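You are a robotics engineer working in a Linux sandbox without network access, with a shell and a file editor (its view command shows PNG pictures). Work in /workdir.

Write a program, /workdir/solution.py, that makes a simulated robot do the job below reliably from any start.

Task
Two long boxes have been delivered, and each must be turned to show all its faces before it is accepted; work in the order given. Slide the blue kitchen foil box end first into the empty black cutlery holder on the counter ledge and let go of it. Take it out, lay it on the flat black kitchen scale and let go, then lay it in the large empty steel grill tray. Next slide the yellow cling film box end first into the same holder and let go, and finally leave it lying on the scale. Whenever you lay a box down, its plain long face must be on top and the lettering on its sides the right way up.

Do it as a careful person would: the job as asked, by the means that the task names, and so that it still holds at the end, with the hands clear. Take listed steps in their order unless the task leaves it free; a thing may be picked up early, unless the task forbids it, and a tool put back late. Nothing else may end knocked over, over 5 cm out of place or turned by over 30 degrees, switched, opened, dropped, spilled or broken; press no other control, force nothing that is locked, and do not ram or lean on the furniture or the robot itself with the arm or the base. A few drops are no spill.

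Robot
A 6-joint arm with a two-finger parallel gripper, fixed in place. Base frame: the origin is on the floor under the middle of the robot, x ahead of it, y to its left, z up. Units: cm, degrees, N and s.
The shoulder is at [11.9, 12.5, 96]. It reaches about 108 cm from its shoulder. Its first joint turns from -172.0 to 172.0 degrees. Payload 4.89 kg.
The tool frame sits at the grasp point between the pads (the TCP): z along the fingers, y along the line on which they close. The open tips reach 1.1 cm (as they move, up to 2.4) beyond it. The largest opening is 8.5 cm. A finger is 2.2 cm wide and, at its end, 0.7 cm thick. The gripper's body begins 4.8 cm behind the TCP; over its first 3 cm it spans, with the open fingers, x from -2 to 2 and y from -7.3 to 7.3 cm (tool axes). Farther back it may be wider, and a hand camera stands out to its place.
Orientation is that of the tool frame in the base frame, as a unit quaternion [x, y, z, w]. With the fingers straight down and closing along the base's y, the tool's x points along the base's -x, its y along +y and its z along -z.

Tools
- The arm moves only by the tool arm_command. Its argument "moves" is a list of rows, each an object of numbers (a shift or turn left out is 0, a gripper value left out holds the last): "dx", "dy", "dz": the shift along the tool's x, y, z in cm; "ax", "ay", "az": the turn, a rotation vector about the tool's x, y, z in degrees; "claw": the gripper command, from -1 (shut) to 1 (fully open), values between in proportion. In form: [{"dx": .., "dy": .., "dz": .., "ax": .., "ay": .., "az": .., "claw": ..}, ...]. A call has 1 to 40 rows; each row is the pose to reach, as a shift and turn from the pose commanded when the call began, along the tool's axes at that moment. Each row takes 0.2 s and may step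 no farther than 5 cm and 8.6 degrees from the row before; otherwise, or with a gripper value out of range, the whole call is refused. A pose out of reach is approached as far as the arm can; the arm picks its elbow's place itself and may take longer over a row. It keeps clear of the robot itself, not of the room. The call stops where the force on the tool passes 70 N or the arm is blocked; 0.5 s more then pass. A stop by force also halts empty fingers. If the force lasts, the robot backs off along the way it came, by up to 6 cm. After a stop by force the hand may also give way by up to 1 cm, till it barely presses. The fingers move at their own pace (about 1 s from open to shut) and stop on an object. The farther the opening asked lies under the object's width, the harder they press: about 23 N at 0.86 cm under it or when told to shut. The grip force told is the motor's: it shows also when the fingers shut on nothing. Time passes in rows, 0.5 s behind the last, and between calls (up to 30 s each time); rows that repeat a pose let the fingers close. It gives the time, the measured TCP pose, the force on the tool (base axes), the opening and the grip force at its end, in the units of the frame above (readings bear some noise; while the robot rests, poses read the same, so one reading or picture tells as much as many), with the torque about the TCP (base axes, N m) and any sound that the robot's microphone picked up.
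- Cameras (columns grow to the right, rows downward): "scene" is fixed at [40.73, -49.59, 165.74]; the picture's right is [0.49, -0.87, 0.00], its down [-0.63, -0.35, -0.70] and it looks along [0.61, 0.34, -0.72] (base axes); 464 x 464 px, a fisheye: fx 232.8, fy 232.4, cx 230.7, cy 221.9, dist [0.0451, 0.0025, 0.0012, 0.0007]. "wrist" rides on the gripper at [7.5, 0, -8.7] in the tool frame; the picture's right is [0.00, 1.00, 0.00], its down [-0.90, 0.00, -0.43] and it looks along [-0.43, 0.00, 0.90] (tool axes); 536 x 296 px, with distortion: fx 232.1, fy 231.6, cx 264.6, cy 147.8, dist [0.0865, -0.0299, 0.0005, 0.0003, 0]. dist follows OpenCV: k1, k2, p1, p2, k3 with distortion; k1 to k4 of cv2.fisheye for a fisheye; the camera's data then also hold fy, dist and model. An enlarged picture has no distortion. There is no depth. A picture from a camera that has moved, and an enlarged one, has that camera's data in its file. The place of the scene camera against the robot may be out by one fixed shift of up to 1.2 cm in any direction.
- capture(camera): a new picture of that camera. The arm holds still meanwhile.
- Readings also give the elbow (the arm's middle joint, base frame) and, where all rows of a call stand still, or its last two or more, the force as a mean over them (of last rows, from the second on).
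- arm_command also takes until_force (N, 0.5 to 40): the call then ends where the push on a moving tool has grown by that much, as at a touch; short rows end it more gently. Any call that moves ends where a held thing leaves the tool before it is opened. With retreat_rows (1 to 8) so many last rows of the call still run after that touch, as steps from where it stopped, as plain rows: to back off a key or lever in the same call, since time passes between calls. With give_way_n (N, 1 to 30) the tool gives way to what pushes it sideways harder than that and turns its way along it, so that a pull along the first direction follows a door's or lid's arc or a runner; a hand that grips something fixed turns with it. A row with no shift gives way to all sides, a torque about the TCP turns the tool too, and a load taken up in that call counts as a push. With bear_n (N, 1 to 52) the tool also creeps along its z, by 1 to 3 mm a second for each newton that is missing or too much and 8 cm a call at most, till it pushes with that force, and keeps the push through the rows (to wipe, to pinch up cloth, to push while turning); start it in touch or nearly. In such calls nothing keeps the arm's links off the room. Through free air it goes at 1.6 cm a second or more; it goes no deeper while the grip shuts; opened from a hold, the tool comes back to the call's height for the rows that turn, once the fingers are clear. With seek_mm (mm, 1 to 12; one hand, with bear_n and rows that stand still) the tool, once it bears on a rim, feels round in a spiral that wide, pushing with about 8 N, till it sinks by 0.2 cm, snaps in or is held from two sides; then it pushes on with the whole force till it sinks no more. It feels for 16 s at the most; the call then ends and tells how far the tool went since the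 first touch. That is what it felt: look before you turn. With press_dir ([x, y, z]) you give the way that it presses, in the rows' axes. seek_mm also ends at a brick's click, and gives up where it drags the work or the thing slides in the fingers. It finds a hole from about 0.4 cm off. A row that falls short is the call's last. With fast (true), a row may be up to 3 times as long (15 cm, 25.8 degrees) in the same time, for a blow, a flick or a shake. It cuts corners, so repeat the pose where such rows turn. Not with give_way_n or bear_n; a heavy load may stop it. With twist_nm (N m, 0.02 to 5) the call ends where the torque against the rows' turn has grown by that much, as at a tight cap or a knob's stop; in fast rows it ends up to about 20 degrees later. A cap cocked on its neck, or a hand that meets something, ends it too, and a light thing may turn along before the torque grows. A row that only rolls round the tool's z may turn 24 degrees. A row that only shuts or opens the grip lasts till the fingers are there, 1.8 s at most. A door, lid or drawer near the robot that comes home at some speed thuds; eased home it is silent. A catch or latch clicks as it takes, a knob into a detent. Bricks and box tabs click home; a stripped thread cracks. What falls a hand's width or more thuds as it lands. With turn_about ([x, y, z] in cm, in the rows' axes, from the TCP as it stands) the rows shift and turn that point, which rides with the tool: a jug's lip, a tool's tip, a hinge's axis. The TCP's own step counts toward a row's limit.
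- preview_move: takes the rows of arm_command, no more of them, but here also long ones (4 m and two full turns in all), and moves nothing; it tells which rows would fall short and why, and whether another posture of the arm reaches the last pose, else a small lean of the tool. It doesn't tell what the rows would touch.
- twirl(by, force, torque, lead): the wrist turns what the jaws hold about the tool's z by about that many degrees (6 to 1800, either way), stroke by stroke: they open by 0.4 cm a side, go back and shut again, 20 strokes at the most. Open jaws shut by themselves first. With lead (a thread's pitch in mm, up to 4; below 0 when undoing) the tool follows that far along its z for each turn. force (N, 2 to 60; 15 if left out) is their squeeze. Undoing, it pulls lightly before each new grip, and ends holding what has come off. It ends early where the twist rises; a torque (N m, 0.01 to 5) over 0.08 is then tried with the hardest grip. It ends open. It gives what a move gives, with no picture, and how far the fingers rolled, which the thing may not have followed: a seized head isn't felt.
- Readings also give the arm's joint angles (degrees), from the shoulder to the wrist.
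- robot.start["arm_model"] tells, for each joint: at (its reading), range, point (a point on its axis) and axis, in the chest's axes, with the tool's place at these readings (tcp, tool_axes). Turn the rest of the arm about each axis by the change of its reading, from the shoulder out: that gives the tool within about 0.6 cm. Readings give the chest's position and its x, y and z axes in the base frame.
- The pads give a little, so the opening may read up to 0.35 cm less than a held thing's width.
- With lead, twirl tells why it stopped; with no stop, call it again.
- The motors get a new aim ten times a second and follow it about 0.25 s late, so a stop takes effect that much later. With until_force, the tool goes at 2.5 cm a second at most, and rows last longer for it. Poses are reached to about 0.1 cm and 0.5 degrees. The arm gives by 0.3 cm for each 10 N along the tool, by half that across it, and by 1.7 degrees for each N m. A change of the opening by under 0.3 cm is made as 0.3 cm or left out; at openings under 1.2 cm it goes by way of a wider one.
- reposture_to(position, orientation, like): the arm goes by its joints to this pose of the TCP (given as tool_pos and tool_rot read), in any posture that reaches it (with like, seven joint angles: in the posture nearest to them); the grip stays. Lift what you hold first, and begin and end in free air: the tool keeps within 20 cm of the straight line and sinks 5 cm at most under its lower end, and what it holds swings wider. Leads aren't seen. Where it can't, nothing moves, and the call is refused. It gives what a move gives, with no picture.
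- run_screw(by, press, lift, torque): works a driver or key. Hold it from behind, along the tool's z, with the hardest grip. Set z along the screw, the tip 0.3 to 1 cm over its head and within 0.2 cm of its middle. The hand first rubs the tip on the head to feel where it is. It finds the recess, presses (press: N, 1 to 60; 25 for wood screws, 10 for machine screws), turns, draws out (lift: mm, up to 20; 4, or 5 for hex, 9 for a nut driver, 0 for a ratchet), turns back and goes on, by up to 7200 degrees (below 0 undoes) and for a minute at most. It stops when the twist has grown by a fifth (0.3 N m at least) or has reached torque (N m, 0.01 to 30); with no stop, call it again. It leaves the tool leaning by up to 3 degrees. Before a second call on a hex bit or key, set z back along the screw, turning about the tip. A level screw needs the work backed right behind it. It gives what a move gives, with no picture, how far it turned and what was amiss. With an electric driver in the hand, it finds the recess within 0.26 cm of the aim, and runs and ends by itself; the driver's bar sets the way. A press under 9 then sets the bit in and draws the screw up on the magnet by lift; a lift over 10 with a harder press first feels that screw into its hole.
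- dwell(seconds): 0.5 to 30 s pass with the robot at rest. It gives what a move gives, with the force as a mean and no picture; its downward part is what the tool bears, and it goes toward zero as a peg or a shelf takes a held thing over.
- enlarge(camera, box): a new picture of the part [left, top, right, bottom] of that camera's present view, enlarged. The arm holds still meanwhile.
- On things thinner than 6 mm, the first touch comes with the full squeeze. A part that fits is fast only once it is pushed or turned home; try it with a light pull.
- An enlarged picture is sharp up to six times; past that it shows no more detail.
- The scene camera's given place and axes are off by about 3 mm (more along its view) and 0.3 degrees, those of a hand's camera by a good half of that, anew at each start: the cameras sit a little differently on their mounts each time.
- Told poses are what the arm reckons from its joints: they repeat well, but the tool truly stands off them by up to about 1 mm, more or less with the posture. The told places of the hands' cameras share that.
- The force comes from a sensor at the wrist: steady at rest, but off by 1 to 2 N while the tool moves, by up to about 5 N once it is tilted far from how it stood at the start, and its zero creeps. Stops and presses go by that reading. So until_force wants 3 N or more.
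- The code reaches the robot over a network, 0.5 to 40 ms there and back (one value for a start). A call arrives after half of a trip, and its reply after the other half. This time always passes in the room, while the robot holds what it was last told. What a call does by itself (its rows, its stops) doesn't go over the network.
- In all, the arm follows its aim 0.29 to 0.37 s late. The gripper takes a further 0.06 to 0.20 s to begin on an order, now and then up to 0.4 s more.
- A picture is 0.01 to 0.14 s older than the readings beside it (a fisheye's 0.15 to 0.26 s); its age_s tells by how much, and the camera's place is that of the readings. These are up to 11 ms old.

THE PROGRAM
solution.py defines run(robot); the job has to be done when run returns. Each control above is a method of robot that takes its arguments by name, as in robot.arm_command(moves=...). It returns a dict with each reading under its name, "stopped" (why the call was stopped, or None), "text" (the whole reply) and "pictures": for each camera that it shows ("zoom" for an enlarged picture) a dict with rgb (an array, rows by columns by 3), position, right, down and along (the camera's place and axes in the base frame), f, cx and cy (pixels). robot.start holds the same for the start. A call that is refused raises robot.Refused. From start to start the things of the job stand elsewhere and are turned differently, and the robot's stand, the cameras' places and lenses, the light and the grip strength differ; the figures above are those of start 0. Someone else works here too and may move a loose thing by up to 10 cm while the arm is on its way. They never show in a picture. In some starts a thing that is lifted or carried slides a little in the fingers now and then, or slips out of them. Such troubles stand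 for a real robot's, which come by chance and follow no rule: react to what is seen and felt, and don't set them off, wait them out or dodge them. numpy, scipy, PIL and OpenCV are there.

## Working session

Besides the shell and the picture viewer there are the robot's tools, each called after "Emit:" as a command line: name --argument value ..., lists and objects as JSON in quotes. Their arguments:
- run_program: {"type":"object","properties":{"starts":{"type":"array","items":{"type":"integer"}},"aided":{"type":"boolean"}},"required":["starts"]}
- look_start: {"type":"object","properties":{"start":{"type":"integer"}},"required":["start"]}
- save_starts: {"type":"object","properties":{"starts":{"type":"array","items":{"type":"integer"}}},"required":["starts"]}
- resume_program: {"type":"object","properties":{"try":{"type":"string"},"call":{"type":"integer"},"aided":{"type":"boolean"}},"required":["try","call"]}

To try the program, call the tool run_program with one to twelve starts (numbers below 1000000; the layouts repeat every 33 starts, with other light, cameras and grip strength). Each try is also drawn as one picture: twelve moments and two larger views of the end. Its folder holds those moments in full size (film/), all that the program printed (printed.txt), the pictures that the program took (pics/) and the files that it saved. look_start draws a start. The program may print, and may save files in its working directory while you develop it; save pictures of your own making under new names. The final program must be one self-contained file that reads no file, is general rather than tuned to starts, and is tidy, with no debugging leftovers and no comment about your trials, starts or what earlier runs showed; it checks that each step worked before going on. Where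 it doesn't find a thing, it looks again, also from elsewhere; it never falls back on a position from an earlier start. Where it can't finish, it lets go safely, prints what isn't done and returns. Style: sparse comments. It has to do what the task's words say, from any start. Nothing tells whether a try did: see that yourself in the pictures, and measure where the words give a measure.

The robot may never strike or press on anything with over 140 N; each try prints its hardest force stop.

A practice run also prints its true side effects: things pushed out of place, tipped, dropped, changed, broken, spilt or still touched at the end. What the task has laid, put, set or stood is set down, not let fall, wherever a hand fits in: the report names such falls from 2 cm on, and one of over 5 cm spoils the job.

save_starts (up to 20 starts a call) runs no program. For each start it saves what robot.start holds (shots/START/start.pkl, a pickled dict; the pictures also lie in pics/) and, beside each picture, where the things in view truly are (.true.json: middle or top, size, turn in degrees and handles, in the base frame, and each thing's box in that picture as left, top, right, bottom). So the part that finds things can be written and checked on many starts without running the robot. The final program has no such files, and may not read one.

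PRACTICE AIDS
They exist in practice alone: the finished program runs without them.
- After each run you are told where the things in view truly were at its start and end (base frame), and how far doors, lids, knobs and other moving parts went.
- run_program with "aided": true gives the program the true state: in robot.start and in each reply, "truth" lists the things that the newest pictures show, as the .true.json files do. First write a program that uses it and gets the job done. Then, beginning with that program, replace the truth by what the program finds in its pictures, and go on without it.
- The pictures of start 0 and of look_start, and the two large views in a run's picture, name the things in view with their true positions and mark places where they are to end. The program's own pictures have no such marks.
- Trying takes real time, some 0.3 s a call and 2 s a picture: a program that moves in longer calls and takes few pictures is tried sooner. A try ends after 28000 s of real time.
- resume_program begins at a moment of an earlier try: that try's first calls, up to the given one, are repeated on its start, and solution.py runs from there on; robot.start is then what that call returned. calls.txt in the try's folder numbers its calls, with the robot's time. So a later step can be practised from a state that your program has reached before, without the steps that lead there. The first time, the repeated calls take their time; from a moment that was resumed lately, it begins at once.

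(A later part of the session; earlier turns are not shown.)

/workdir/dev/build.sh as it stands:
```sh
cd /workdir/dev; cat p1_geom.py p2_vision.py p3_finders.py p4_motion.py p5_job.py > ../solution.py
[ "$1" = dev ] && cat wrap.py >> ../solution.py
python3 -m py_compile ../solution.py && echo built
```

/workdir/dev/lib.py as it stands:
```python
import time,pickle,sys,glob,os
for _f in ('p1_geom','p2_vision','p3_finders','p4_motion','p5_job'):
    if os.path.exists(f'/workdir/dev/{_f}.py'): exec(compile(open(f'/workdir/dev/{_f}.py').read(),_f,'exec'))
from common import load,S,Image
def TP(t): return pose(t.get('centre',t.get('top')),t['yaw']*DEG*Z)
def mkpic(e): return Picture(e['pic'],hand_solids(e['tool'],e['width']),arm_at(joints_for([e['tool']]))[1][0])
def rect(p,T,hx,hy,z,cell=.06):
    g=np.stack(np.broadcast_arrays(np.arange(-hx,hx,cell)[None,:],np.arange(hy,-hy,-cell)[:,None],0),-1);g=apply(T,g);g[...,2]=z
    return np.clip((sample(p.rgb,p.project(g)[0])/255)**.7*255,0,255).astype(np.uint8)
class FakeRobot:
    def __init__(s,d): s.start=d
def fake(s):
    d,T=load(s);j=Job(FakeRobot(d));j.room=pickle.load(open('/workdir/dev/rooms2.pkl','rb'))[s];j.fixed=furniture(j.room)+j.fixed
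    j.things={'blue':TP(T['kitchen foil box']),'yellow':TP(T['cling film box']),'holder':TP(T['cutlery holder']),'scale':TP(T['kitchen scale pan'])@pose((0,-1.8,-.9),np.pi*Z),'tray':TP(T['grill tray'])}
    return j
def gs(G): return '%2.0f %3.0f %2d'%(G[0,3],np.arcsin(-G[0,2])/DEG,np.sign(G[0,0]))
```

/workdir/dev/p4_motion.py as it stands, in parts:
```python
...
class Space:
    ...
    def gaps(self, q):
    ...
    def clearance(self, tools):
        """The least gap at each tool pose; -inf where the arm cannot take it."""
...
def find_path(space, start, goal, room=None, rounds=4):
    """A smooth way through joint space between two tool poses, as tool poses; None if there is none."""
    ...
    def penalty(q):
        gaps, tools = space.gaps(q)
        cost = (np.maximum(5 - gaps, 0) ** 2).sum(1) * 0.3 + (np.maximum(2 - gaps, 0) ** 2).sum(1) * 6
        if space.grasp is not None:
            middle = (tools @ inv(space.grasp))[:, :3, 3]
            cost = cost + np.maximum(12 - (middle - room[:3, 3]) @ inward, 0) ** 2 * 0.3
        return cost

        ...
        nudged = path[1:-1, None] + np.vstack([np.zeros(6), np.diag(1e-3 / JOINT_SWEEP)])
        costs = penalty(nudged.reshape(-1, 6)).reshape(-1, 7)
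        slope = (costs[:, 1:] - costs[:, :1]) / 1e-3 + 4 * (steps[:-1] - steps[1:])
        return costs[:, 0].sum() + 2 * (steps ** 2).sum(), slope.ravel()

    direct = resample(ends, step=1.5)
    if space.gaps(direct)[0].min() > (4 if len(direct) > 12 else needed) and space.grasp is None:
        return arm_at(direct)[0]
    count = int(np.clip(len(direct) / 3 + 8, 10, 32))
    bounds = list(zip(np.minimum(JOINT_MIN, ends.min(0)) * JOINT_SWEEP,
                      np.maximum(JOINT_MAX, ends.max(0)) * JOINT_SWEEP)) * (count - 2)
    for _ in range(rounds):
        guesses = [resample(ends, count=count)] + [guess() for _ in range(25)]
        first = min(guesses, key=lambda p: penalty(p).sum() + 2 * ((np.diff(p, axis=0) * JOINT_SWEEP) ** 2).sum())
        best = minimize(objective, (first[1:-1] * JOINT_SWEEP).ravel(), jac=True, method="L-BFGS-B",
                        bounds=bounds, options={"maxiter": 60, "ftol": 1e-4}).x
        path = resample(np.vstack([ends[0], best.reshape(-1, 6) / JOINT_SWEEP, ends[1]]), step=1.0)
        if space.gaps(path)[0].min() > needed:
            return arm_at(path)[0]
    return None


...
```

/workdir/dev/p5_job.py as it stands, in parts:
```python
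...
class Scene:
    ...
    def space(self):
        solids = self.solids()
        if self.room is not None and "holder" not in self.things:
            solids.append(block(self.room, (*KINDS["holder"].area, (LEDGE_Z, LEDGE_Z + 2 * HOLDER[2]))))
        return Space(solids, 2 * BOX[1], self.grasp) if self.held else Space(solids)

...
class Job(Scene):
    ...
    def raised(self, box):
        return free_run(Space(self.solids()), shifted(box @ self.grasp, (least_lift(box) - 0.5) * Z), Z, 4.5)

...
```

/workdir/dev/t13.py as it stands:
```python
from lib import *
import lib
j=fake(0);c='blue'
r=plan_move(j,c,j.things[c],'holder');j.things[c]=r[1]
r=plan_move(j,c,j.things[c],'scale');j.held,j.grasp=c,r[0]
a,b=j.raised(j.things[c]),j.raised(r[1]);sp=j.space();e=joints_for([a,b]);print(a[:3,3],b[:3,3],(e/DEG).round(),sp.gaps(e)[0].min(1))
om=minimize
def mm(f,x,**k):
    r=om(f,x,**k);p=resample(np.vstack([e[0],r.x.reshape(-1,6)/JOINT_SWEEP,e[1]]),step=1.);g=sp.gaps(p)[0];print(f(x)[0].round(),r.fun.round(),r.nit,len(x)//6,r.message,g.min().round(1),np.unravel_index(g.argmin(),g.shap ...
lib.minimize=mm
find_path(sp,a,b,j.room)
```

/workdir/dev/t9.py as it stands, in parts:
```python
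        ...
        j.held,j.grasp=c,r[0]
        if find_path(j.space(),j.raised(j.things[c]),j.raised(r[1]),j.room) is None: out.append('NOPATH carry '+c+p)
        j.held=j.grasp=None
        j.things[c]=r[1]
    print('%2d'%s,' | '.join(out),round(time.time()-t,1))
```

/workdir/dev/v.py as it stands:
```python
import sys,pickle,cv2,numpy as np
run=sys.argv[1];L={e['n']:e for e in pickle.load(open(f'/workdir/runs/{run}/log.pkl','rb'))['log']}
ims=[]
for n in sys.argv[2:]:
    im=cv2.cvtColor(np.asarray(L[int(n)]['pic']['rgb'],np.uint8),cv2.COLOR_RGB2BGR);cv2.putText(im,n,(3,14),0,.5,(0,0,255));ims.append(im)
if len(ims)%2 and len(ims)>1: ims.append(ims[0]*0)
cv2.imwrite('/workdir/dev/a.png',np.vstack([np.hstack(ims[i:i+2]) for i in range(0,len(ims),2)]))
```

```bash
cd /workdir/dev; python3 - <<'E'
s=open('p4_motion.py').read()
s=s.replace("cost = (np.maximum(5 - gaps, 0) ** 2).sum(1) * 0.3 + (np.maximum(2 - gaps, 0) ** 2).sum(1) * 6","cost = (np.maximum(7 - gaps, 0) ** 2).sum(1) * 0.1 + 12 * np.maximum(5 - gaps.min(1), 0) ** 2\n        cost += (np.maximum(3 - gaps, 0) ** 2).sum(1) * 6")
s=s.replace("count = int(np.clip(len(direct) / 3 + 8, 10, 32))","count = int(np.clip(len(direct) / 2 + 8, 10, 40))").replace('"maxiter": 60','"maxiter": 80')
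open('p4_motion.py','w').write(s)
s=open('t9.py').read()
s=s.replace("""        if find_path(j.space(),j.raised(j.things[c]),j.raised(r[1]),j.room) is None: out.append('NOPATH carry '+c+p)""","""        w=find_path(j.space(),j.raised(j.things[c]),j.raised(r[1]),j.room)
        if w is None: out.append('NOPATH carry '+c+p)
        else: gp.append(round(float(j.space().clearance(w[12:-12] if len(w)>30 else w).min()),1))""").replace("out=[];","out=[];gp=[];").replace("round(time.time()-t,1))","gp,round(time.time()-t,1))")
open('t9.py','w').write(s)
E
python3 t13.py;python3 t9.py
```

```text
[ 46.6         66.48038476 155.9       ] [ 59.1193398   21.79465837 102.4       ] [[ 44.  19.  50. 148.  74.  -3.]
 [ 11.  16.  87.  95.  95. -32.]] [6.76240959 4.86002999]
1542.0 658.0 58 28 CONVERGENCE: RELATIVE REDUCTION OF F <= FACTR*EPSMCH 3.6 (np.int64(69), np.int64(87)) 96
 0  0  -5 -1  27 | drag(0,25,13) -1 -30  1 [4.7, 3.6, 6.0, 4.7, 3.6] 7.5
 1  0   5  1 -27 | rake(0,40,11)  1  10 -1 [4.8, 3.6, 5.9, 4.4, 3.6] 9.3
 2  0  -5 -1 -27 [5.0, 4.4, 3.0, 3.0, 4.4] 6.7
 3  1  15  1 -27 [5.1, 4.2, 3.0, 4.7, 4.2] 6.7
 5  0   5  1 -27 [5.0, 4.2, 6.1, 4.5, 4.2] 4.2
 6  0  -0 -1 -27 [4.9, 3.9, 3.8, 3.8, 3.9] 6.9
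 7  0  -0  1 -27 [5.6, 4.1, 5.5, 4.7, 4.1] 6.9
 8  0  -5 -1 -27 [4.9, 3.9, 5.5, 4.4, 3.9] 5.6
 9  0 -10 -1 -27 | rake(2,40,15) -1  -5  1 [4.3, 3.6, 5.8, 4.3, 3.6] 8.1
10  0  -0  1 -27 [4.5, 4.2, 4.6, 4.5, 4.2] 5.4
11  0 -10 -1  27 [4.9, 4.3, 4.0, 4.0, 4.3] 8.5
12  1  15  1 -27 | drag(-2,20,13)  1  -0 -1 [4.7, 4.3, 4.3, 2.5, 4.3] 11.7
13  0  -5 -1 -27 [4.9, 4.3, 5.5, 4.3, 4.4] 7.5
14 -1  -5 -1  27 | rake(-0,35,14)  1  15 -1 [4.9, 4.9, 3.6, 4.5, 4.9] 12.2
15  0  -5 -1 -27 [4.7, 3.8, 3.2, 4.8, 3.8] 6.8
16 -2 -25 -1  27 | drag(0,20,13) -1  -5  1 [4.5, 4.2, 5.2, 3.5, 4.2] 11.3
17  0 -10  1   0 [5.5, 4.2, 4.5, 4.7, 4.2] 6.6
18  0  10  1 -27 [4.8, 4.0, 3.5, 4.5, 4.0] 5.5
19  0   5 -1   0 [4.9, 3.4, 4.7, 4.0, 3.4] 7.3
20  1  25  1  27 | rake(-0,60,14)  1  20  1 [4.4, 4.9, 5.5, 4.8, 4.9] 10.1
21  0  -0  1  27 | rake(0,35,10) -1  -5  1 [5.5, 4.3, 4.9, 4.4, 4.3] 8.7
22  0  -5 -1  27 | drag(2,25,13) -1  -5  1 [4.5, 4.2, 5.2, 4.3, 4.2] 13.3
23  0  -0 -1  27 | drag(3,25,13)  1  20  1 [4.5, 4.8, 6.1, 4.9, 4.9] 8.8
24 drag(-4,0,5) -1 -10  1 |  0  -5 -1  27 [5.5, 4.3, 5.9, 2.8, 4.3] 5.0
25  0  -0  1  27 | rake(0,50,15)  1   5 -1 [4.4, 3.6, 2.8, 4.1, 3.6] 9.2
26  0  10  1 -27 [4.8, 4.2, 3.7, 4.6, 4.2] 7.2
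27  0  20  1 -27 | rake(0,60,14) -1 -25  1 [4.2, 3.9, 5.5, 4.8, 3.9] 9.5
28 -1  30 -1   0 [5.1, 4.4, 2.2, 4.8, 4.4] 7.9
29 -1 -20 -1 -27 [5.0, 4.3, 4.8, 4.9, 4.3] 8.4
30  0  -5 -1 -27 | drag(0,10,13) -1 -10  1 [4.8, 4.4, 5.3, 2.1, 4.3] 12.4
31  0 -20  1 -27 | rake(0,30,14)  1   5 -1 [4.1, 3.6, 3.3, 4.2, 3.6] 10.6
32  0  10 -1  27 [5.3, 4.3, 5.9, 4.7, 4.3] 7.2
```

```bash
cd /workdir/dev; bash build.sh dev
```

```text
built
```

Emit:
run_program --starts '[0,1,3,10,20,21,22,24,27,28]' --aided true

```text
start 0: the program ran to its end; ended at 397 s after 169 calls; force stops 0; side effects: none; picture: runs/012_start0/film.png
truly, at the start (base frame, cm): kitchen foil box middle [27.8, 41.5, 93.0], turned 134.0 degrees; cutlery holder middle [46.9, 67.0, 122.5], turned 60.0 degrees; kitchen scale pan top [58.4, 21.1, 91.8], turned -136.0 degrees; grill tray middle [81.4, -6.1, 91.2], turned 145.0 degrees; cling film box middle [37.2, 63.0, 93.0], turned 12.0 degrees
truly, at the end (base frame, cm): kitchen foil box middle [81.4, -6.2, 93.4], turned -8.0 degrees; cutlery holder middle [46.9, 67.0, 122.5], turned 60.0 degrees; grill tray middle [81.4, -6.1, 91.2], turned 145.0 degrees; cling film box middle [57.7, 19.8, 94.8], turned -121.0 degrees; kitchen scale middle [57.1, 22.4, 90.9], turned -136.0 degrees; dinner plate middle [86.5, 36.5, 120.4], turned -16.0 degrees
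truly, parts that move: top wrapping bench drawer slides from 0 (shut) to 352 (open) mm: 0 at the start, 0 to 0 on the way, 0 at the end; kitchen scale tare button slides from 0 (shut) to 2 (open) mm: -0 at the start, -0 to -0 on the way, -0 at the end; order bar 21 key slides from 0 (shut) to 3 (open) mm: -0 at the start, -0 to -0 on the way, -0 at the end; order bar 22 key slides from 0 (shut) to 3 (open) mm: -0 at the start, -0 to -0 on the way, -0 at the end; order bar 23 key slides from 0 (shut) to 3 (open) mm: -0 at the start, -0 to -0 on the way, -0 at the end

start 1: the program ran to its end; ended at 419 s after 183 calls; force stops 0; side effects: none; picture: runs/012_start1/film.png
truly, at the start (base frame, cm): kitchen foil box middle [45.3, 15.3, 93.0], turned -85.0 degrees; cutlery holder middle [75.3, 21.1, 122.5], turned 46.0 degrees; kitchen scale pan top [50.0, -19.4, 91.8], turned -175.0 degrees; grill tray middle [55.8, -65.8, 91.2], turned -100.0 degrees; cling film box middle [63.8, 14.8, 93.0], turned 108.0 degrees
truly, at the end (base frame, cm): kitchen foil box middle [56.1, -65.6, 93.4], turned -128.0 degrees; cutlery holder middle [75.3, 21.1, 122.5], turned 46.0 degrees; grill tray middle [55.8, -65.8, 91.2], turned -100.0 degrees; cling film box middle [50.0, -19.4, 94.8], turned 5.0 degrees
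truly, parts that move: top wrapping bench drawer slides from 0 (shut) to 352 (open) mm: 0 at the start, 0 to 0 on the way, 0 at the end; kitchen scale tare button slides from 0 (shut) to 2 (open) mm: -0 at the start, -0 to -0 on the way, -0 at the end; right pizza warmer door slides from 0 (shut) to 350 (open) mm: 0 at the start, 0 to 0 on the way, 0 at the end; order bar 21 key slides from 0 (shut) to 3 (open) mm: -0 at the start, -0 to -0 on the way, -0 at the end; order bar 22 key slides from 0 (shut) to 3 (open) mm: -0 at the start, -0 to -0 on the way, -0 at the end; order bar 23 key slides from 0 (shut) to 3 (open) mm: -0 at the start, -0 to -0 on the way, -0 at the end; order bar 24 key slides from 0 (shut) to 3 (open) mm: -0 at the start, -0 to -0 on the way, -0 at the end; order bar undo key slides from 0 (shut) to 3 (open) mm: -0 at the start, -0 to -0 on the way, -0 at the end

start 3: the program ran to its end; ended at 513 s after 226 calls; force stops 0; side effects: none; picture: runs/012_start3/film.png
truly, at the start (base frame, cm): kitchen foil box middle [32.6, 12.2, 93.0], turned 95.0 degrees; cutlery holder middle [80.7, 18.6, 122.5], turned 96.0 degrees; kitchen scale pan top [42.4, -22.7, 91.8], turned -174.0 degrees; grill tray middle [64.8, -60.5, 91.2], turned -129.0 degrees; cling film box middle [56.7, 15.2, 93.0], turned -154.0 degrees
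truly, at the end (base frame, cm): kitchen foil box middle [64.5, -60.3, 93.4], turned -157.0 degrees; cutlery holder middle [80.7, 18.6, 122.5], turned 96.0 degrees; kitchen scale pan top [42.4, -22.7, 91.8], turned -174.0 degrees; grill tray middle [64.8, -60.5, 91.2], turned -129.0 degrees; cling film box middle [42.5, -22.6, 94.8], turned 5.0 degrees; kitchen scale middle [42.3, -20.9, 90.9], turned -174.0 degrees; dinner plate middle [82.6, -27.0, 115.8], turned -25.0 degrees; dinner plate middle [82.6, -27.0, 116.7], turned 68.0 degrees; dinner plate middle [82.7, -27.0, 117.6], turned -128.0 degrees; dinner plate middle [82.6, -26.9, 118.6], turned -136.0 degrees; dinner plate middle [82.6, -27.0, 119.5], turned -79.0 degrees; dinner plate middle [82.7, -27.1, 120.4], turned -54.0 degrees; dinner plate middle [80.3, -2.5, 115.8], turned -48.0 degrees; dinner plate middle [80.3, -2.5, 116.7], turned 89.0 degrees; dinner plate middle [80.2, -2.6, 117.7], turned -132.0 degrees; dinner plate middle [80.2, -2.6, 118.6], turned -131.0 degrees
truly, parts that move: top wrapping bench drawer slides from 0 (shut) to 352 (open) mm: 0 at the start, 0 to 0 on the way, 0 at the end; kitchen scale tare button slides from 0 (shut) to 2 (open) mm: -0 at the start, -0 to -0 on the way, -0 at the end; right pizza warmer door slides from 0 (shut) to 350 (open) mm: 0 at the start, 0 to 0 on the way, 0 at the end
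blue box to the holder: the hand met something on its way to the blue box

start 10: the program ran to its end; ended at 470 s after 184 calls; force stops 0; side effects: none; picture: runs/012_start10/film.png
truly, at the start (base frame, cm): kitchen foil box middle [35.4, 9.3, 93.0], turned 78.0 degrees; cutlery holder middle [84.2, 9.7, 122.5], turned 92.0 degrees; kitchen scale pan top [46.7, -34.6, 91.8], turned -178.0 degrees; grill tray middle [48.4, -62.8, 91.2], turned -177.0 degrees; cling film box middle [61.1, 6.1, 93.0], turned -179.0 degrees
truly, at the end (base frame, cm): kitchen foil box middle [48.5, -62.4, 93.4], turned -150.0 degrees; cutlery holder middle [84.2, 9.7, 122.5], turned 92.0 degrees; kitchen scale pan top [46.7, -34.6, 91.8], turned -178.0 degrees; grill tray middle [48.4, -62.8, 91.2], turned -177.0 degrees; cling film box middle [46.5, -34.9, 94.8], turned 179.0 degrees; kitchen scale middle [46.7, -32.8, 90.9], turned -178.0 degrees
truly, parts that move: top wrapping bench drawer slides from 0 (shut) to 352 (open) mm: 0 at the start, 0 to 0 on the way, 0 at the end; kitchen scale tare button slides from 0 (shut) to 2 (open) mm: -0 at the start, -0 to -0 on the way, -0 at the end; right pizza warmer door slides from 0 (shut) to 350 (open) mm: 0 at the start, 0 to 0 on the way, 0 at the end; order bar 21 key slides from 0 (shut) to 3 (open) mm: -0 at the start, -0 to -0 on the way, -0 at the end; order bar 22 key slides from 0 (shut) to 3 (open) mm: -0 at the start, -0 to -0 on the way, -0 at the end
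blue box to the holder: the box could not be lifted
yellow box to the holder: the hand met something on its way to the yellow box

start 20: the program ran to its end; ended at 449 s after 191 calls; force stops 0; side effects: none; picture: runs/012_start20/film.png
truly, at the start (base frame, cm): kitchen foil box middle [48.3, 16.4, 93.0], turned -42.0 degrees; cutlery holder middle [76.8, 26.9, 122.5], turned 154.0 degrees; kitchen scale pan top [58.8, -20.8, 91.8], turned -175.0 degrees; grill tray middle [74.4, -63.9, 91.2], turned -19.0 degrees; cling film box middle [72.5, 16.5, 93.0], turned 110.0 degrees
truly, at the end (base frame, cm): kitchen foil box middle [75.4, -64.0, 93.4], turned 8.0 degrees; cutlery holder middle [76.8, 26.9, 122.5], turned 154.0 degrees; grill tray middle [74.4, -63.9, 91.2], turned -19.0 degrees; cling film box middle [59.8, -20.8, 94.8], turned -175.0 degrees
truly, parts that move: top wrapping bench drawer slides from 0 (shut) to 352 (open) mm: 0 at the start, 0 to 0 on the way, 0 at the end; kitchen scale tare button slides from 0 (shut) to 2 (open) mm: -0 at the start, -0 to -0 on the way, -0 at the end; right pizza warmer door slides from 0 (shut) to 350 (open) mm: 0 at the start, 0 to 0 on the way, 0 at the end; cash till pizza key slides from 0 (shut) to 3 (open) mm: -0 at the start, -0 to -0 on the way, -0 at the end
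blue box to the holder: the hand met something on its way to the blue box
yellow box to the holder: the arm was stopped on its way

start 21: the program ran to its end; ended at 338 s after 133 calls; force stops 0; side effects: cutlery holder tipped; napkin box tipped; foil box on the floor; guest napkin on the floor; guest napkin on the floor; cutlery holder was pushed out of place; picture: runs/012_start21/film.png
truly, at the start (base frame, cm): kitchen foil box middle [40.3, 8.0, 93.0], turned 91.0 degrees; cutlery holder middle [77.9, 4.9, 122.5], turned 70.0 degrees; kitchen scale pan top [45.3, -30.8, 91.8], turned 174.0 degrees; grill tray middle [38.4, -64.6, 91.2], turned -77.0 degrees; cling film box middle [64.7, -0.4, 93.0], turned -80.0 degrees
truly, at the end (base frame, cm): cutlery holder middle [79.5, 2.0, 120.0], turned 85.0 degrees; kitchen scale pan top [45.3, -30.8, 91.8], turned 174.0 degrees; grill tray middle [38.4, -64.6, 91.2], turned -77.0 degrees; cling film box middle [64.7, -0.4, 93.0], turned -80.0 degrees; dinner plate middle [80.4, -46.7, 120.4], turned -66.0 degrees; dinner plate middle [80.3, -46.6, 119.5], turned -90.0 degrees; dinner plate middle [80.4, -46.5, 118.6], turned -147.0 degrees; dinner plate middle [80.4, -46.6, 117.6], turned -139.0 degrees; dinner plate middle [80.4, -46.6, 116.7], turned 56.0 degrees; dinner plate middle [80.4, -46.6, 115.8], turned -37.0 degrees; kitchen scale middle [45.5, -29.0, 90.9], turned 174.0 degrees
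truly, parts that move: top wrapping bench drawer slides from 0 (shut) to 352 (open) mm: 0 at the start, 0 to 0 on the way, 0 at the end; kitchen scale tare button slides from 0 (shut) to 2 (open) mm: -0 at the start, -0 to -0 on the way, -0 at the end; right pizza warmer door slides from 0 (shut) to 350 (open) mm: 0 at the start, 0 to 0 on the way, 0 at the end
blue box to the scale: the blue box has moved
blue box to the scale: the arm was stopped on its way
blue box to the scale: the blue box has moved
blue box to the scale: the box is no longer in the fingers
blue box to the scale: there is no way to a view of the blue
blue box to the scale: there is no way to a view of the blue
blue box to the scale: there is no way to a view of the blue
blue box to the scale: there is no way to a view of the blue
blue box to the scale: there is no way to a view of the blue
blue box to the scale: there is no way to a view of the blue
blue box to the scale: there is no way to a view of the blue
blue box to the scale: there is no way to a view of the blue
blue box to the scale: there is no way to a view of the blue
blue box to the scale: there is no way to a view of the blue
Giving up: too many setbacks. Not done: blue box to the scale, blue box to the tray, yellow box to the holder, yellow box to the scale

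start 22: the program ran to its end; ended at 467 s after 216 calls; force stops 0; side effects: cutlery holder tipped; cutlery holder was pushed out of place; cling box doesn't lie flat; picture: runs/012_start22/film.png
truly, at the start (base frame, cm): kitchen foil box middle [42.5, 15.8, 93.0], turned -79.0 degrees; cutlery holder middle [77.3, 17.7, 122.5], turned 85.0 degrees; kitchen scale pan top [45.7, -28.1, 91.8], turned 179.0 degrees; grill tray middle [48.1, -66.8, 91.2], turned 19.0 degrees; cling film box middle [63.2, 5.2, 93.0], turned -124.0 degrees
truly, at the end (base frame, cm): kitchen foil box middle [48.1, -66.7, 93.4], turned -8.0 degrees; cutlery holder middle [76.1, 10.0, 124.5], turned 99.0 degrees; kitchen scale pan top [45.7, -28.1, 91.8], turned 179.0 degrees; grill tray middle [48.1, -66.8, 91.2], turned 19.0 degrees; cling film box middle [79.3, 5.2, 139.0], turned -117.0 degrees
truly, parts that move: top wrapping bench drawer slides from 0 (shut) to 352 (open) mm: 0 at the start, 0 to 0 on the way, 0 at the end; kitchen scale tare button slides from 0 (shut) to 2 (open) mm: -0 at the start, -0 to -0 on the way, -0 at the end; right pizza warmer door slides from 0 (shut) to 350 (open) mm: 0 at the start, 0 to 0 on the way, 0 at the end; order bar 21 key slides from 0 (shut) to 3 (open) mm: -0 at the start, -0 to -0 on the way, -0 at the end; order bar 22 key slides from 0 (shut) to 3 (open) mm: -0 at the start, -0 to -0 on the way, -0 at the end; order bar 23 key slides from 0 (shut) to 3 (open) mm: -0 at the start, -0 to -0 on the way, -0 at the end
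yellow box to the scale: the arm was stopped on its way
yellow box to the scale: there is no way to a view of the yellow
yellow box to the scale: there is no way to a view of the yellow
yellow box to the scale: there is no way to a view of the yellow
yellow box to the scale: there is no way to a view of the yellow
yellow box to the scale: there is no way to a view of the yellow
yellow box to the scale: there is no way to a view of the yellow
yellow box to the scale: there is no way to a view of the yellow
yellow box to the scale: there is no way to a view of the yellow
yellow box to the scale: there is no way to a view of the yellow
yellow box to the scale: there is no way to a view of the yellow
yellow box to the scale: there is no way to a view of the yellow
yellow box to the scale: there is no way to a view of the yellow
yellow box to the scale: there is no way to a view of the yellow
Giving up: too many setbacks. Not done: yellow box to the scale

start 24: the program ran to its end; ended at 406 s after 166 calls; force stops 0; side effects: none; picture: runs/012_start24/film.png
truly, at the start (base frame, cm): kitchen foil box middle [41.7, 7.1, 93.0], turned 88.0 degrees; cutlery holder middle [82.8, 12.2, 122.5], turned 170.0 degrees; kitchen scale pan top [48.3, -29.0, 91.8], turned 178.0 degrees; grill tray middle [52.9, -61.2, 91.2], turned -149.0 degrees; cling film box middle [63.4, 8.3, 93.0], turned 178.0 degrees
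truly, at the end (base frame, cm): kitchen foil box middle [52.6, -61.4, 93.4], turned 3.0 degrees; cutlery holder middle [82.8, 12.2, 122.5], turned 170.0 degrees; kitchen scale pan top [48.3, -29.0, 91.8], turned 178.0 degrees; grill tray middle [52.9, -61.2, 91.2], turned -149.0 degrees; cling film box middle [48.1, -29.0, 94.8], turned 177.0 degrees; kitchen scale middle [48.3, -27.2, 90.9], turned 178.0 degrees
truly, parts that move: top wrapping bench drawer slides from 0 (shut) to 352 (open) mm: 0 at the start, 0 to 0 on the way, 0 at the end; kitchen scale tare button slides from 0 (shut) to 2 (open) mm: -0 at the start, -0 to -0 on the way, -0 at the end; order bar 21 key slides from 0 (shut) to 3 (open) mm: -0 at the start, -0 to -0 on the way, -0 at the end

start 27: the program ran to its end; ended at 437 s after 181 calls; force stops 0; side effects: none; picture: runs/012_start27/film.png
truly, at the start (base frame, cm): kitchen foil box middle [55.8, 11.5, 93.0], turned 126.0 degrees; cutlery holder middle [84.7, 12.7, 122.5], turned 86.0 degrees; kitchen scale pan top [63.6, -29.3, 91.8], turned 179.0 degrees; grill tray middle [65.9, -72.1, 91.2], turned 5.0 degrees; cling film box middle [80.6, 7.0, 93.0], turned 68.0 degrees
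truly, at the end (base frame, cm): kitchen foil box middle [66.4, -72.2, 93.4], turned -22.0 degrees; cutlery holder middle [84.7, 12.7, 122.5], turned 86.0 degrees; grill tray middle [65.9, -72.1, 91.2], turned 5.0 degrees; cling film box middle [64.1, -29.6, 94.8], turned 0.0 degrees; order bar 21 key middle [22.7, -86.8, 93.8], slid to -0.0 (shut 0.0, open 0.3); order bar 22 key middle [17.5, -86.6, 93.8], slid to -0.0 (shut 0.0, open 0.3)
truly, parts that move: order bar 21 key slides from 0 (shut) to 3 (open) mm: -0 at the start, -0 to -0 on the way, -0 at the end; top wrapping bench drawer slides from 0 (shut) to 352 (open) mm: 0 at the start, 0 to 0 on the way, 0 at the end; kitchen scale tare button slides from 0 (shut) to 2 (open) mm: -0 at the start, -0 to -0 on the way, -0 at the end; order bar 22 key slides from 0 (shut) to 3 (open) mm: -0 at the start, -0 to -0 on the way, -0 at the end; order bar 23 key slides from 0 (shut) to 3 (open) mm: -0 at the start, -0 to -0 on the way, -0 at the end

start 28: the program ran to its end; ended at 550 s after 232 calls; force stops 0; side effects: none; picture: runs/012_start28/film.png
truly, at the start (base frame, cm): kitchen foil box middle [33.8, 8.3, 93.0], turned 92.0 degrees; cutlery holder middle [67.0, 23.8, 122.5], turned 74.0 degrees; kitchen scale pan top [42.9, -27.2, 91.8], turned -178.0 degrees; grill tray middle [61.9, -63.3, 91.2], turned -89.0 degrees; cling film box middle [58.6, 4.3, 93.0], turned 180.0 degrees
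truly, at the end (base frame, cm): kitchen foil box middle [55.6, -63.1, 93.4], turned 93.0 degrees; cutlery holder middle [67.0, 23.8, 122.5], turned 74.0 degrees; grill tray middle [61.9, -63.3, 91.2], turned -89.0 degrees; cling film box middle [42.7, -27.2, 94.8], turned 17.0 degrees; kitchen scale middle [42.8, -25.4, 90.9], turned -178.0 degrees; kitchen scale tare button middle [37.1, -17.0, 91.9], slid to -0.0 (shut 0.0, open 0.2); dinner plate middle [79.5, -30.0, 115.8], turned -29.0 degrees; dinner plate middle [79.5, -30.0, 116.7], turned 64.0 degrees; dinner plate middle [79.5, -30.0, 117.6], turned -132.0 degrees; dinner plate middle [79.5, -29.9, 118.6], turned -140.0 degrees; dinner plate middle [79.4, -30.0, 119.5], turned -82.0 degrees; dinner plate middle [79.5, -30.1, 120.4], turned -58.0 degrees; dinner plate middle [78.8, -5.5, 115.8], turned -52.0 degrees; dinner plate middle [78.7, -5.5, 117.7], turned -136.0 degrees; dinner plate middle [78.7, -5.4, 116.7], turned 86.0 degrees; dinner plate middle [78.7, -5.5, 118.6], turned -135.0 degrees
truly, parts that move: kitchen scale tare button slides from 0 (shut) to 2 (open) mm: -0 at the start, -0 to -0 on the way, -0 at the end; top wrapping bench drawer slides from 0 (shut) to 352 (open) mm: 0 at the start, 0 to 0 on the way, 0 at the end
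blue box to the tray: the box did not seat at the tray
blue box to the tray: the tray was not found
blue box to the tray: the box did not seat at the tray
```

```bash
cd /workdir; sed -n '/picked blue/,$p' runs/012_start21/trace.txt | grep -v "no way to a view" | head -48 | cut -c1-150; echo ======; sed -n '/DONE yellow holder/,$p' runs/012_start22/trace.txt | head -14 | cut -c1-150; grep -B12 "DONE yellow holder" runs/012_start22/trace.txt | cut -c1-150
```

```text
 picked blue off 1.0 depth 2.40 pitch 5.0 side -1 t=184
  in hand [24] off 1.0 depth 2.37 pitch 5.2 side -1 err 0.01 -0.04 -0.01 yaw -0.2 tilt 41/35.9
   find holder [24] s0.69 v0.67 err 0.09 -0.13 0.00 yaw -2.3 tilt 0/0.0
  located holder err -0.23 -0.31 0.00 yaw -0.5 tilt 0/0.0
  in hand [26] off 1.0 depth 2.37 pitch 5.2 side -1 err 0.05 -0.07 -0.02 yaw -18.8 tilt 90/89.6
     [30] [77.48, 4.86, 133.52] [-0.8, 2.0, -6.2] 5.88 20.9 stopped in row 16: the force on the tool changed by as much as was ask []
  lower True 0.09
  in hand [31] off 1.2 depth 2.33 pitch 19.4 side -1 err -0.01 -0.14 -0.42 yaw 38.8 tilt 90/75.7
 put holder yaw 90
   find blue [36] s0.65 v0.67 err -0.08 -0.08 -1.59 yaw 0.0 tilt 90/75.2
   find blue [36, 38] s0.52 v1.23 err -0.07 -0.18 -1.73 yaw 0.0 tilt 90/75.5
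   find blue [38, 40] s0.42 v1.15 err -0.04 1.03 -2.00 yaw 2.2 tilt 90/76.2
   find blue [40, 42] s0.37 v1.16 err -0.02 0.71 -1.41 yaw 4.5 tilt 90/77.1
  faces [0. 0. 0. 0.] up -0.2
  located blue err -0.02 0.71 -1.41 yaw 4.5 tilt 90/77.1
DONE blue holder [42]
   find scale [44] s0.63 v0.92 err -0.04 -0.20 0.00 yaw 0.0 tilt None/0.0
   find scale [44, 46] s0.67 v1.00 err 0.06 -0.20 0.00 yaw 0.0 tilt None/0.0
  located scale err 0.06 -0.20 0.00 yaw 0.0 tilt None/0.0
   find blue [48] s0.54 v0.34 err -0.00 -0.00 0.88 yaw -5.7 tilt 90/77.7
  !! recheck the blue box has moved
  !! pick the blue box has moved
  !! locate the arm was stopped on its way
   find blue [57] s0.52 v0.61 err 0.01 1.97 -1.11 yaw 5.5 tilt 90/77.9
   find blue [57, 59] s0.57 v1.21 err 0.01 1.01 0.18 yaw 11.3 tilt 90/78.5
   find blue [59, 61] s0.51 v1.08 err 0.02 0.32 -0.07 yaw 8.7 tilt 90/79.3
   find blue [61, 63] s0.46 v1.11 err 0.02 0.88 -0.36 yaw 8.8 tilt 90/79.7
  faces [-0.5  0.5 -0.5 -0.5] up 0.0
  located blue err 0.02 0.88 -0.36 yaw 8.8 tilt 90/79.7
   find blue [65] s0.68 v0.53 err 0.04 2.34 0.34 yaw 5.4 tilt 90/80.1
  !! recheck the blue box has moved
  !! pick the blue box has moved
   find blue [70] s0.76 v0.58 err 0.02 -0.02 0.05 yaw 2.8 tilt 90/81.5
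   find blue [70, 72] s0.63 v1.17 err 0.05 0.88 -0.12 yaw 6.2 tilt 90/83.0
   find blue [72, 74] s0.60 v1.18 err 0.06 0.73 0.35 yaw 17.6 tilt 90/83.9
  faces [0. 0. 0. 0.] up 0.1
  located blue err 0.06 0.73 0.35 yaw 17.6 tilt 90/83.9
   find blue [76] s0.56 v0.54 err 0.06 1.22 0.20 yaw 19.7 tilt 90/84.1
  recheck err 0.07 1.19 0.13 yaw 21.4 tilt 90/84.3
  grip 5.87 6.51 25.7
  in hand [90] off 1.0 depth 2.79 pitch 17.7 side -1 err 0.22 0.20 -0.12 yaw 2.3 tilt 90/81.4
 picked blue off 1.0 depth 2.32 pitch 15.0 side -1 t=653
  in hand [92] off 1.0 depth 2.78 pitch 9.5 side -1 err 0.31 -0.22 -0.13 yaw -1.9 tilt 36/27.7
   find holder [92] s0.64 v0.64 err 0.39 -0.10 0.00 yaw -1.8 tilt 0/0.0
  located holder err -0.14 -0.28 0.00 yaw -0.5 tilt 0/0.0
  !! check_grasp the box is no longer in the fingers
  !! put the box is no longer in the fingers
     [95] [77.93, 4.79, 155.89] [-1.6, 2.3, -2.7] 8.5 0.2 None ['heard: thud, thud']
======
DONE yellow holder [143]
   find yellow [145] s0.69 v0.54 err 0.16 0.08 -1.73 yaw 5.4 tilt 90/84.9
  recheck err 0.17 0.10 -1.62 yaw 5.2 tilt 90/85.2
  grip 6.23 6.83 33.2
  in hand [159] off 1.1 depth 2.84 pitch 10.7 side -1 err 0.24 0.13 -0.25 yaw 41.9 tilt 89/89.5
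 picked yellow off 1.0 depth 2.32 pitch 15.0 side -1 t=1378
     [160] [78.23, 10.99, 154.84] [2.1, 1.5, -3.4] 6.12 2.2 stopped in row 4: the held thing left the tool; the commanded pose is  []
  !! locate the arm was stopped on its way
   find yellow [165] s0.05 v0.71 err 15.67 3.35 -46.00 yaw 0.1 tilt 80/0.0
   find yellow [165, 167] s0.05 v1.47 err 15.22 3.33 -46.00 yaw 0.1 tilt 80/0.0
   find yellow [167, 169] s0.00 v0.00 
   find yellow [169, 171] s0.00 v0.00 
   find yellow [171, 173] s0.00 v0.00 
   find yellow [173, 175] s0.00 v0.00 
   find holder [126, 128] s0.77 v1.00 err -0.31 0.22 0.00 yaw -0.5 tilt 0/0.0
  located holder err -0.31 0.22 0.00 yaw -0.5 tilt 0/0.0
  in hand [130] off 0.9 depth -0.18 pitch 3.6 side -1 err 1.19 -0.03 -1.00 yaw 3.7 tilt 94/87.9
     [134] [73.84, 17.68, 134.74] [2.9, 2.5, -3.7] 5.63 23.3 stopped in row 10: the force on the tool changed by as much as was ask []
     [135] [73.85, 17.67, 134.75] [2.9, 2.0, -4.3] 5.63 23.1 stopped in row 4: the force on the tool changed by as much as was aske []
  lower True 1.42
  in hand [136] off 1.3 depth 0.27 pitch 10.4 side -1 err 1.13 -0.02 -0.84 yaw -0.6 tilt 96/83.2
 put holder yaw 90
   find yellow [141] s0.87 v0.58 err 0.15 0.06 -1.17 yaw 0.4 tilt 90/83.5
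   find yellow [141, 143] s0.64 v1.18 err 0.15 0.17 -0.47 yaw 13.4 tilt 90/84.4
  faces [0. 0. 0. 0.] up -0.1
  located yellow err 0.15 0.17 -0.47 yaw 13.4 tilt 90/84.4
DONE yellow holder [143]
```

```bash
cd /workdir; python3 dev/v.py 012_start21 26 31 36 48; cp dev/a.png dev/b.png; python3 dev/v.py 012_start22 130 136 145 159; python3 -c "
import cv2,numpy as np
cv2.imwrite('dev/a.png',np.vstack([cv2.imread('dev/b.png'),cv2.imread('dev/a.png')]))"; sed -n '/DONE blue tray/,/DONE yellow holder/p' runs/012_start22/trace.txt | grep "hand\|grip\|pick" | cut -c1-120;  sed -n '1,/DONE blue tray/p' runs/012_start22/trace.txt | grep "hand\|grip\|pick\|lower" | cut -c1-120
```

```text
  grip 5.30 5.63 21.8
  grip 5.30 5.63 23.3
  in hand [118] off 1.0 depth 1.97 pitch 5.5 side -1 err -0.00 0.03 -0.43 yaw 0.3 tilt 0/0.5
 picked yellow off 1.0 depth 2.40 pitch 5.0 side -1 t=1032
  in hand [120] off 0.9 depth 1.90 pitch 3.3 side -1 err -0.04 0.12 -0.43 yaw -1.1 tilt 40/33.7
  in hand [122] off 0.9 depth 1.90 pitch 3.3 side -1 err -0.05 0.12 -0.52 yaw 0.6 tilt 40/33.7
  in hand [124] off 0.9 depth 1.74 pitch 1.7 side -1 err 0.10 0.05 -0.55 yaw 1.9 tilt 40/32.0
  in hand [126] off 0.9 depth 0.56 pitch 2.5 side -1 err 0.82 0.08 -0.74 yaw -2.7 tilt 53/45.6
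  in hand [128] off 1.1 depth 0.93 pitch 5.9 side -1 err 0.70 0.10 -0.54 yaw 0.7 tilt 53/48.8
  in hand [130] off 0.9 depth -0.18 pitch 3.6 side -1 err 1.19 -0.03 -1.00 yaw 3.7 tilt 94/87.9
  in hand [136] off 1.3 depth 0.27 pitch 10.4 side -1 err 1.13 -0.02 -0.84 yaw -0.6 tilt 96/83.2
  grip 5.30 5.75 23.2
  in hand [22] off 1.0 depth 2.40 pitch 5.1 side -1 err -0.00 -0.00 0.03 yaw -0.5 tilt 0/0.2
 picked blue off 1.0 depth 2.40 pitch 5.0 side -1 t=191
  in hand [24] off 1.0 depth 1.72 pitch 4.7 side -1 err 0.09 0.06 -0.24 yaw 0.1 tilt 41/34.9
  in hand [26] off 1.0 depth 1.72 pitch 4.7 side -1 err 0.12 0.09 -0.26 yaw 0.3 tilt 91/89.9
  lower True 0.21
  in hand [31] off 1.0 depth 1.72 pitch 4.7 side -1 err 0.11 0.11 -0.27 yaw -35.2 tilt 91/89.9
  grip 5.30 5.75 24.1
  in hand [50] off 1.0 depth 2.36 pitch 4.8 side -1 err 0.00 0.01 -0.24 yaw -7.5 tilt 90/89.8
 picked blue off 1.0 depth 2.40 pitch 5.0 side -1 t=445
  in hand [52] off 1.0 depth 2.36 pitch 4.8 side -1 err -0.04 0.15 -0.30 yaw 0.4 tilt 32/-10.6
  in hand [54] off 1.0 depth 1.87 pitch 4.1 side -1 err -0.16 0.07 -0.22 yaw 0.4 tilt 1/-0.9
  lower True -0.15
  in hand [58] off 1.0 depth 1.87 pitch 4.1 side -1 err -0.17 0.03 -0.24 yaw -0.0 tilt 0/-0.4
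  grip 5.30 5.75 23.6
  in hand [77] off -0.0 depth 1.82 pitch 4.8 side 1 err -0.01 -0.08 -0.22 yaw 0.2 tilt 0/-0.1
 picked blue off 0.0 depth 2.40 pitch 5.0 side 1 t=654
  in hand [79] off -0.0 depth 1.82 pitch 4.8 side 1 err 0.04 -0.05 -0.14 yaw -0.1 tilt 26/-2.9
  in hand [81] off -0.0 depth 1.82 pitch 4.8 side 1 err -0.01 -0.08 -0.18 yaw 0.4 tilt 0/-0.1
  lower True -0.19
  in hand [85] off -0.0 depth 1.82 pitch 4.8 side 1 err 0.01 -0.11 -0.19 yaw 0.8 tilt 0/0.0
```

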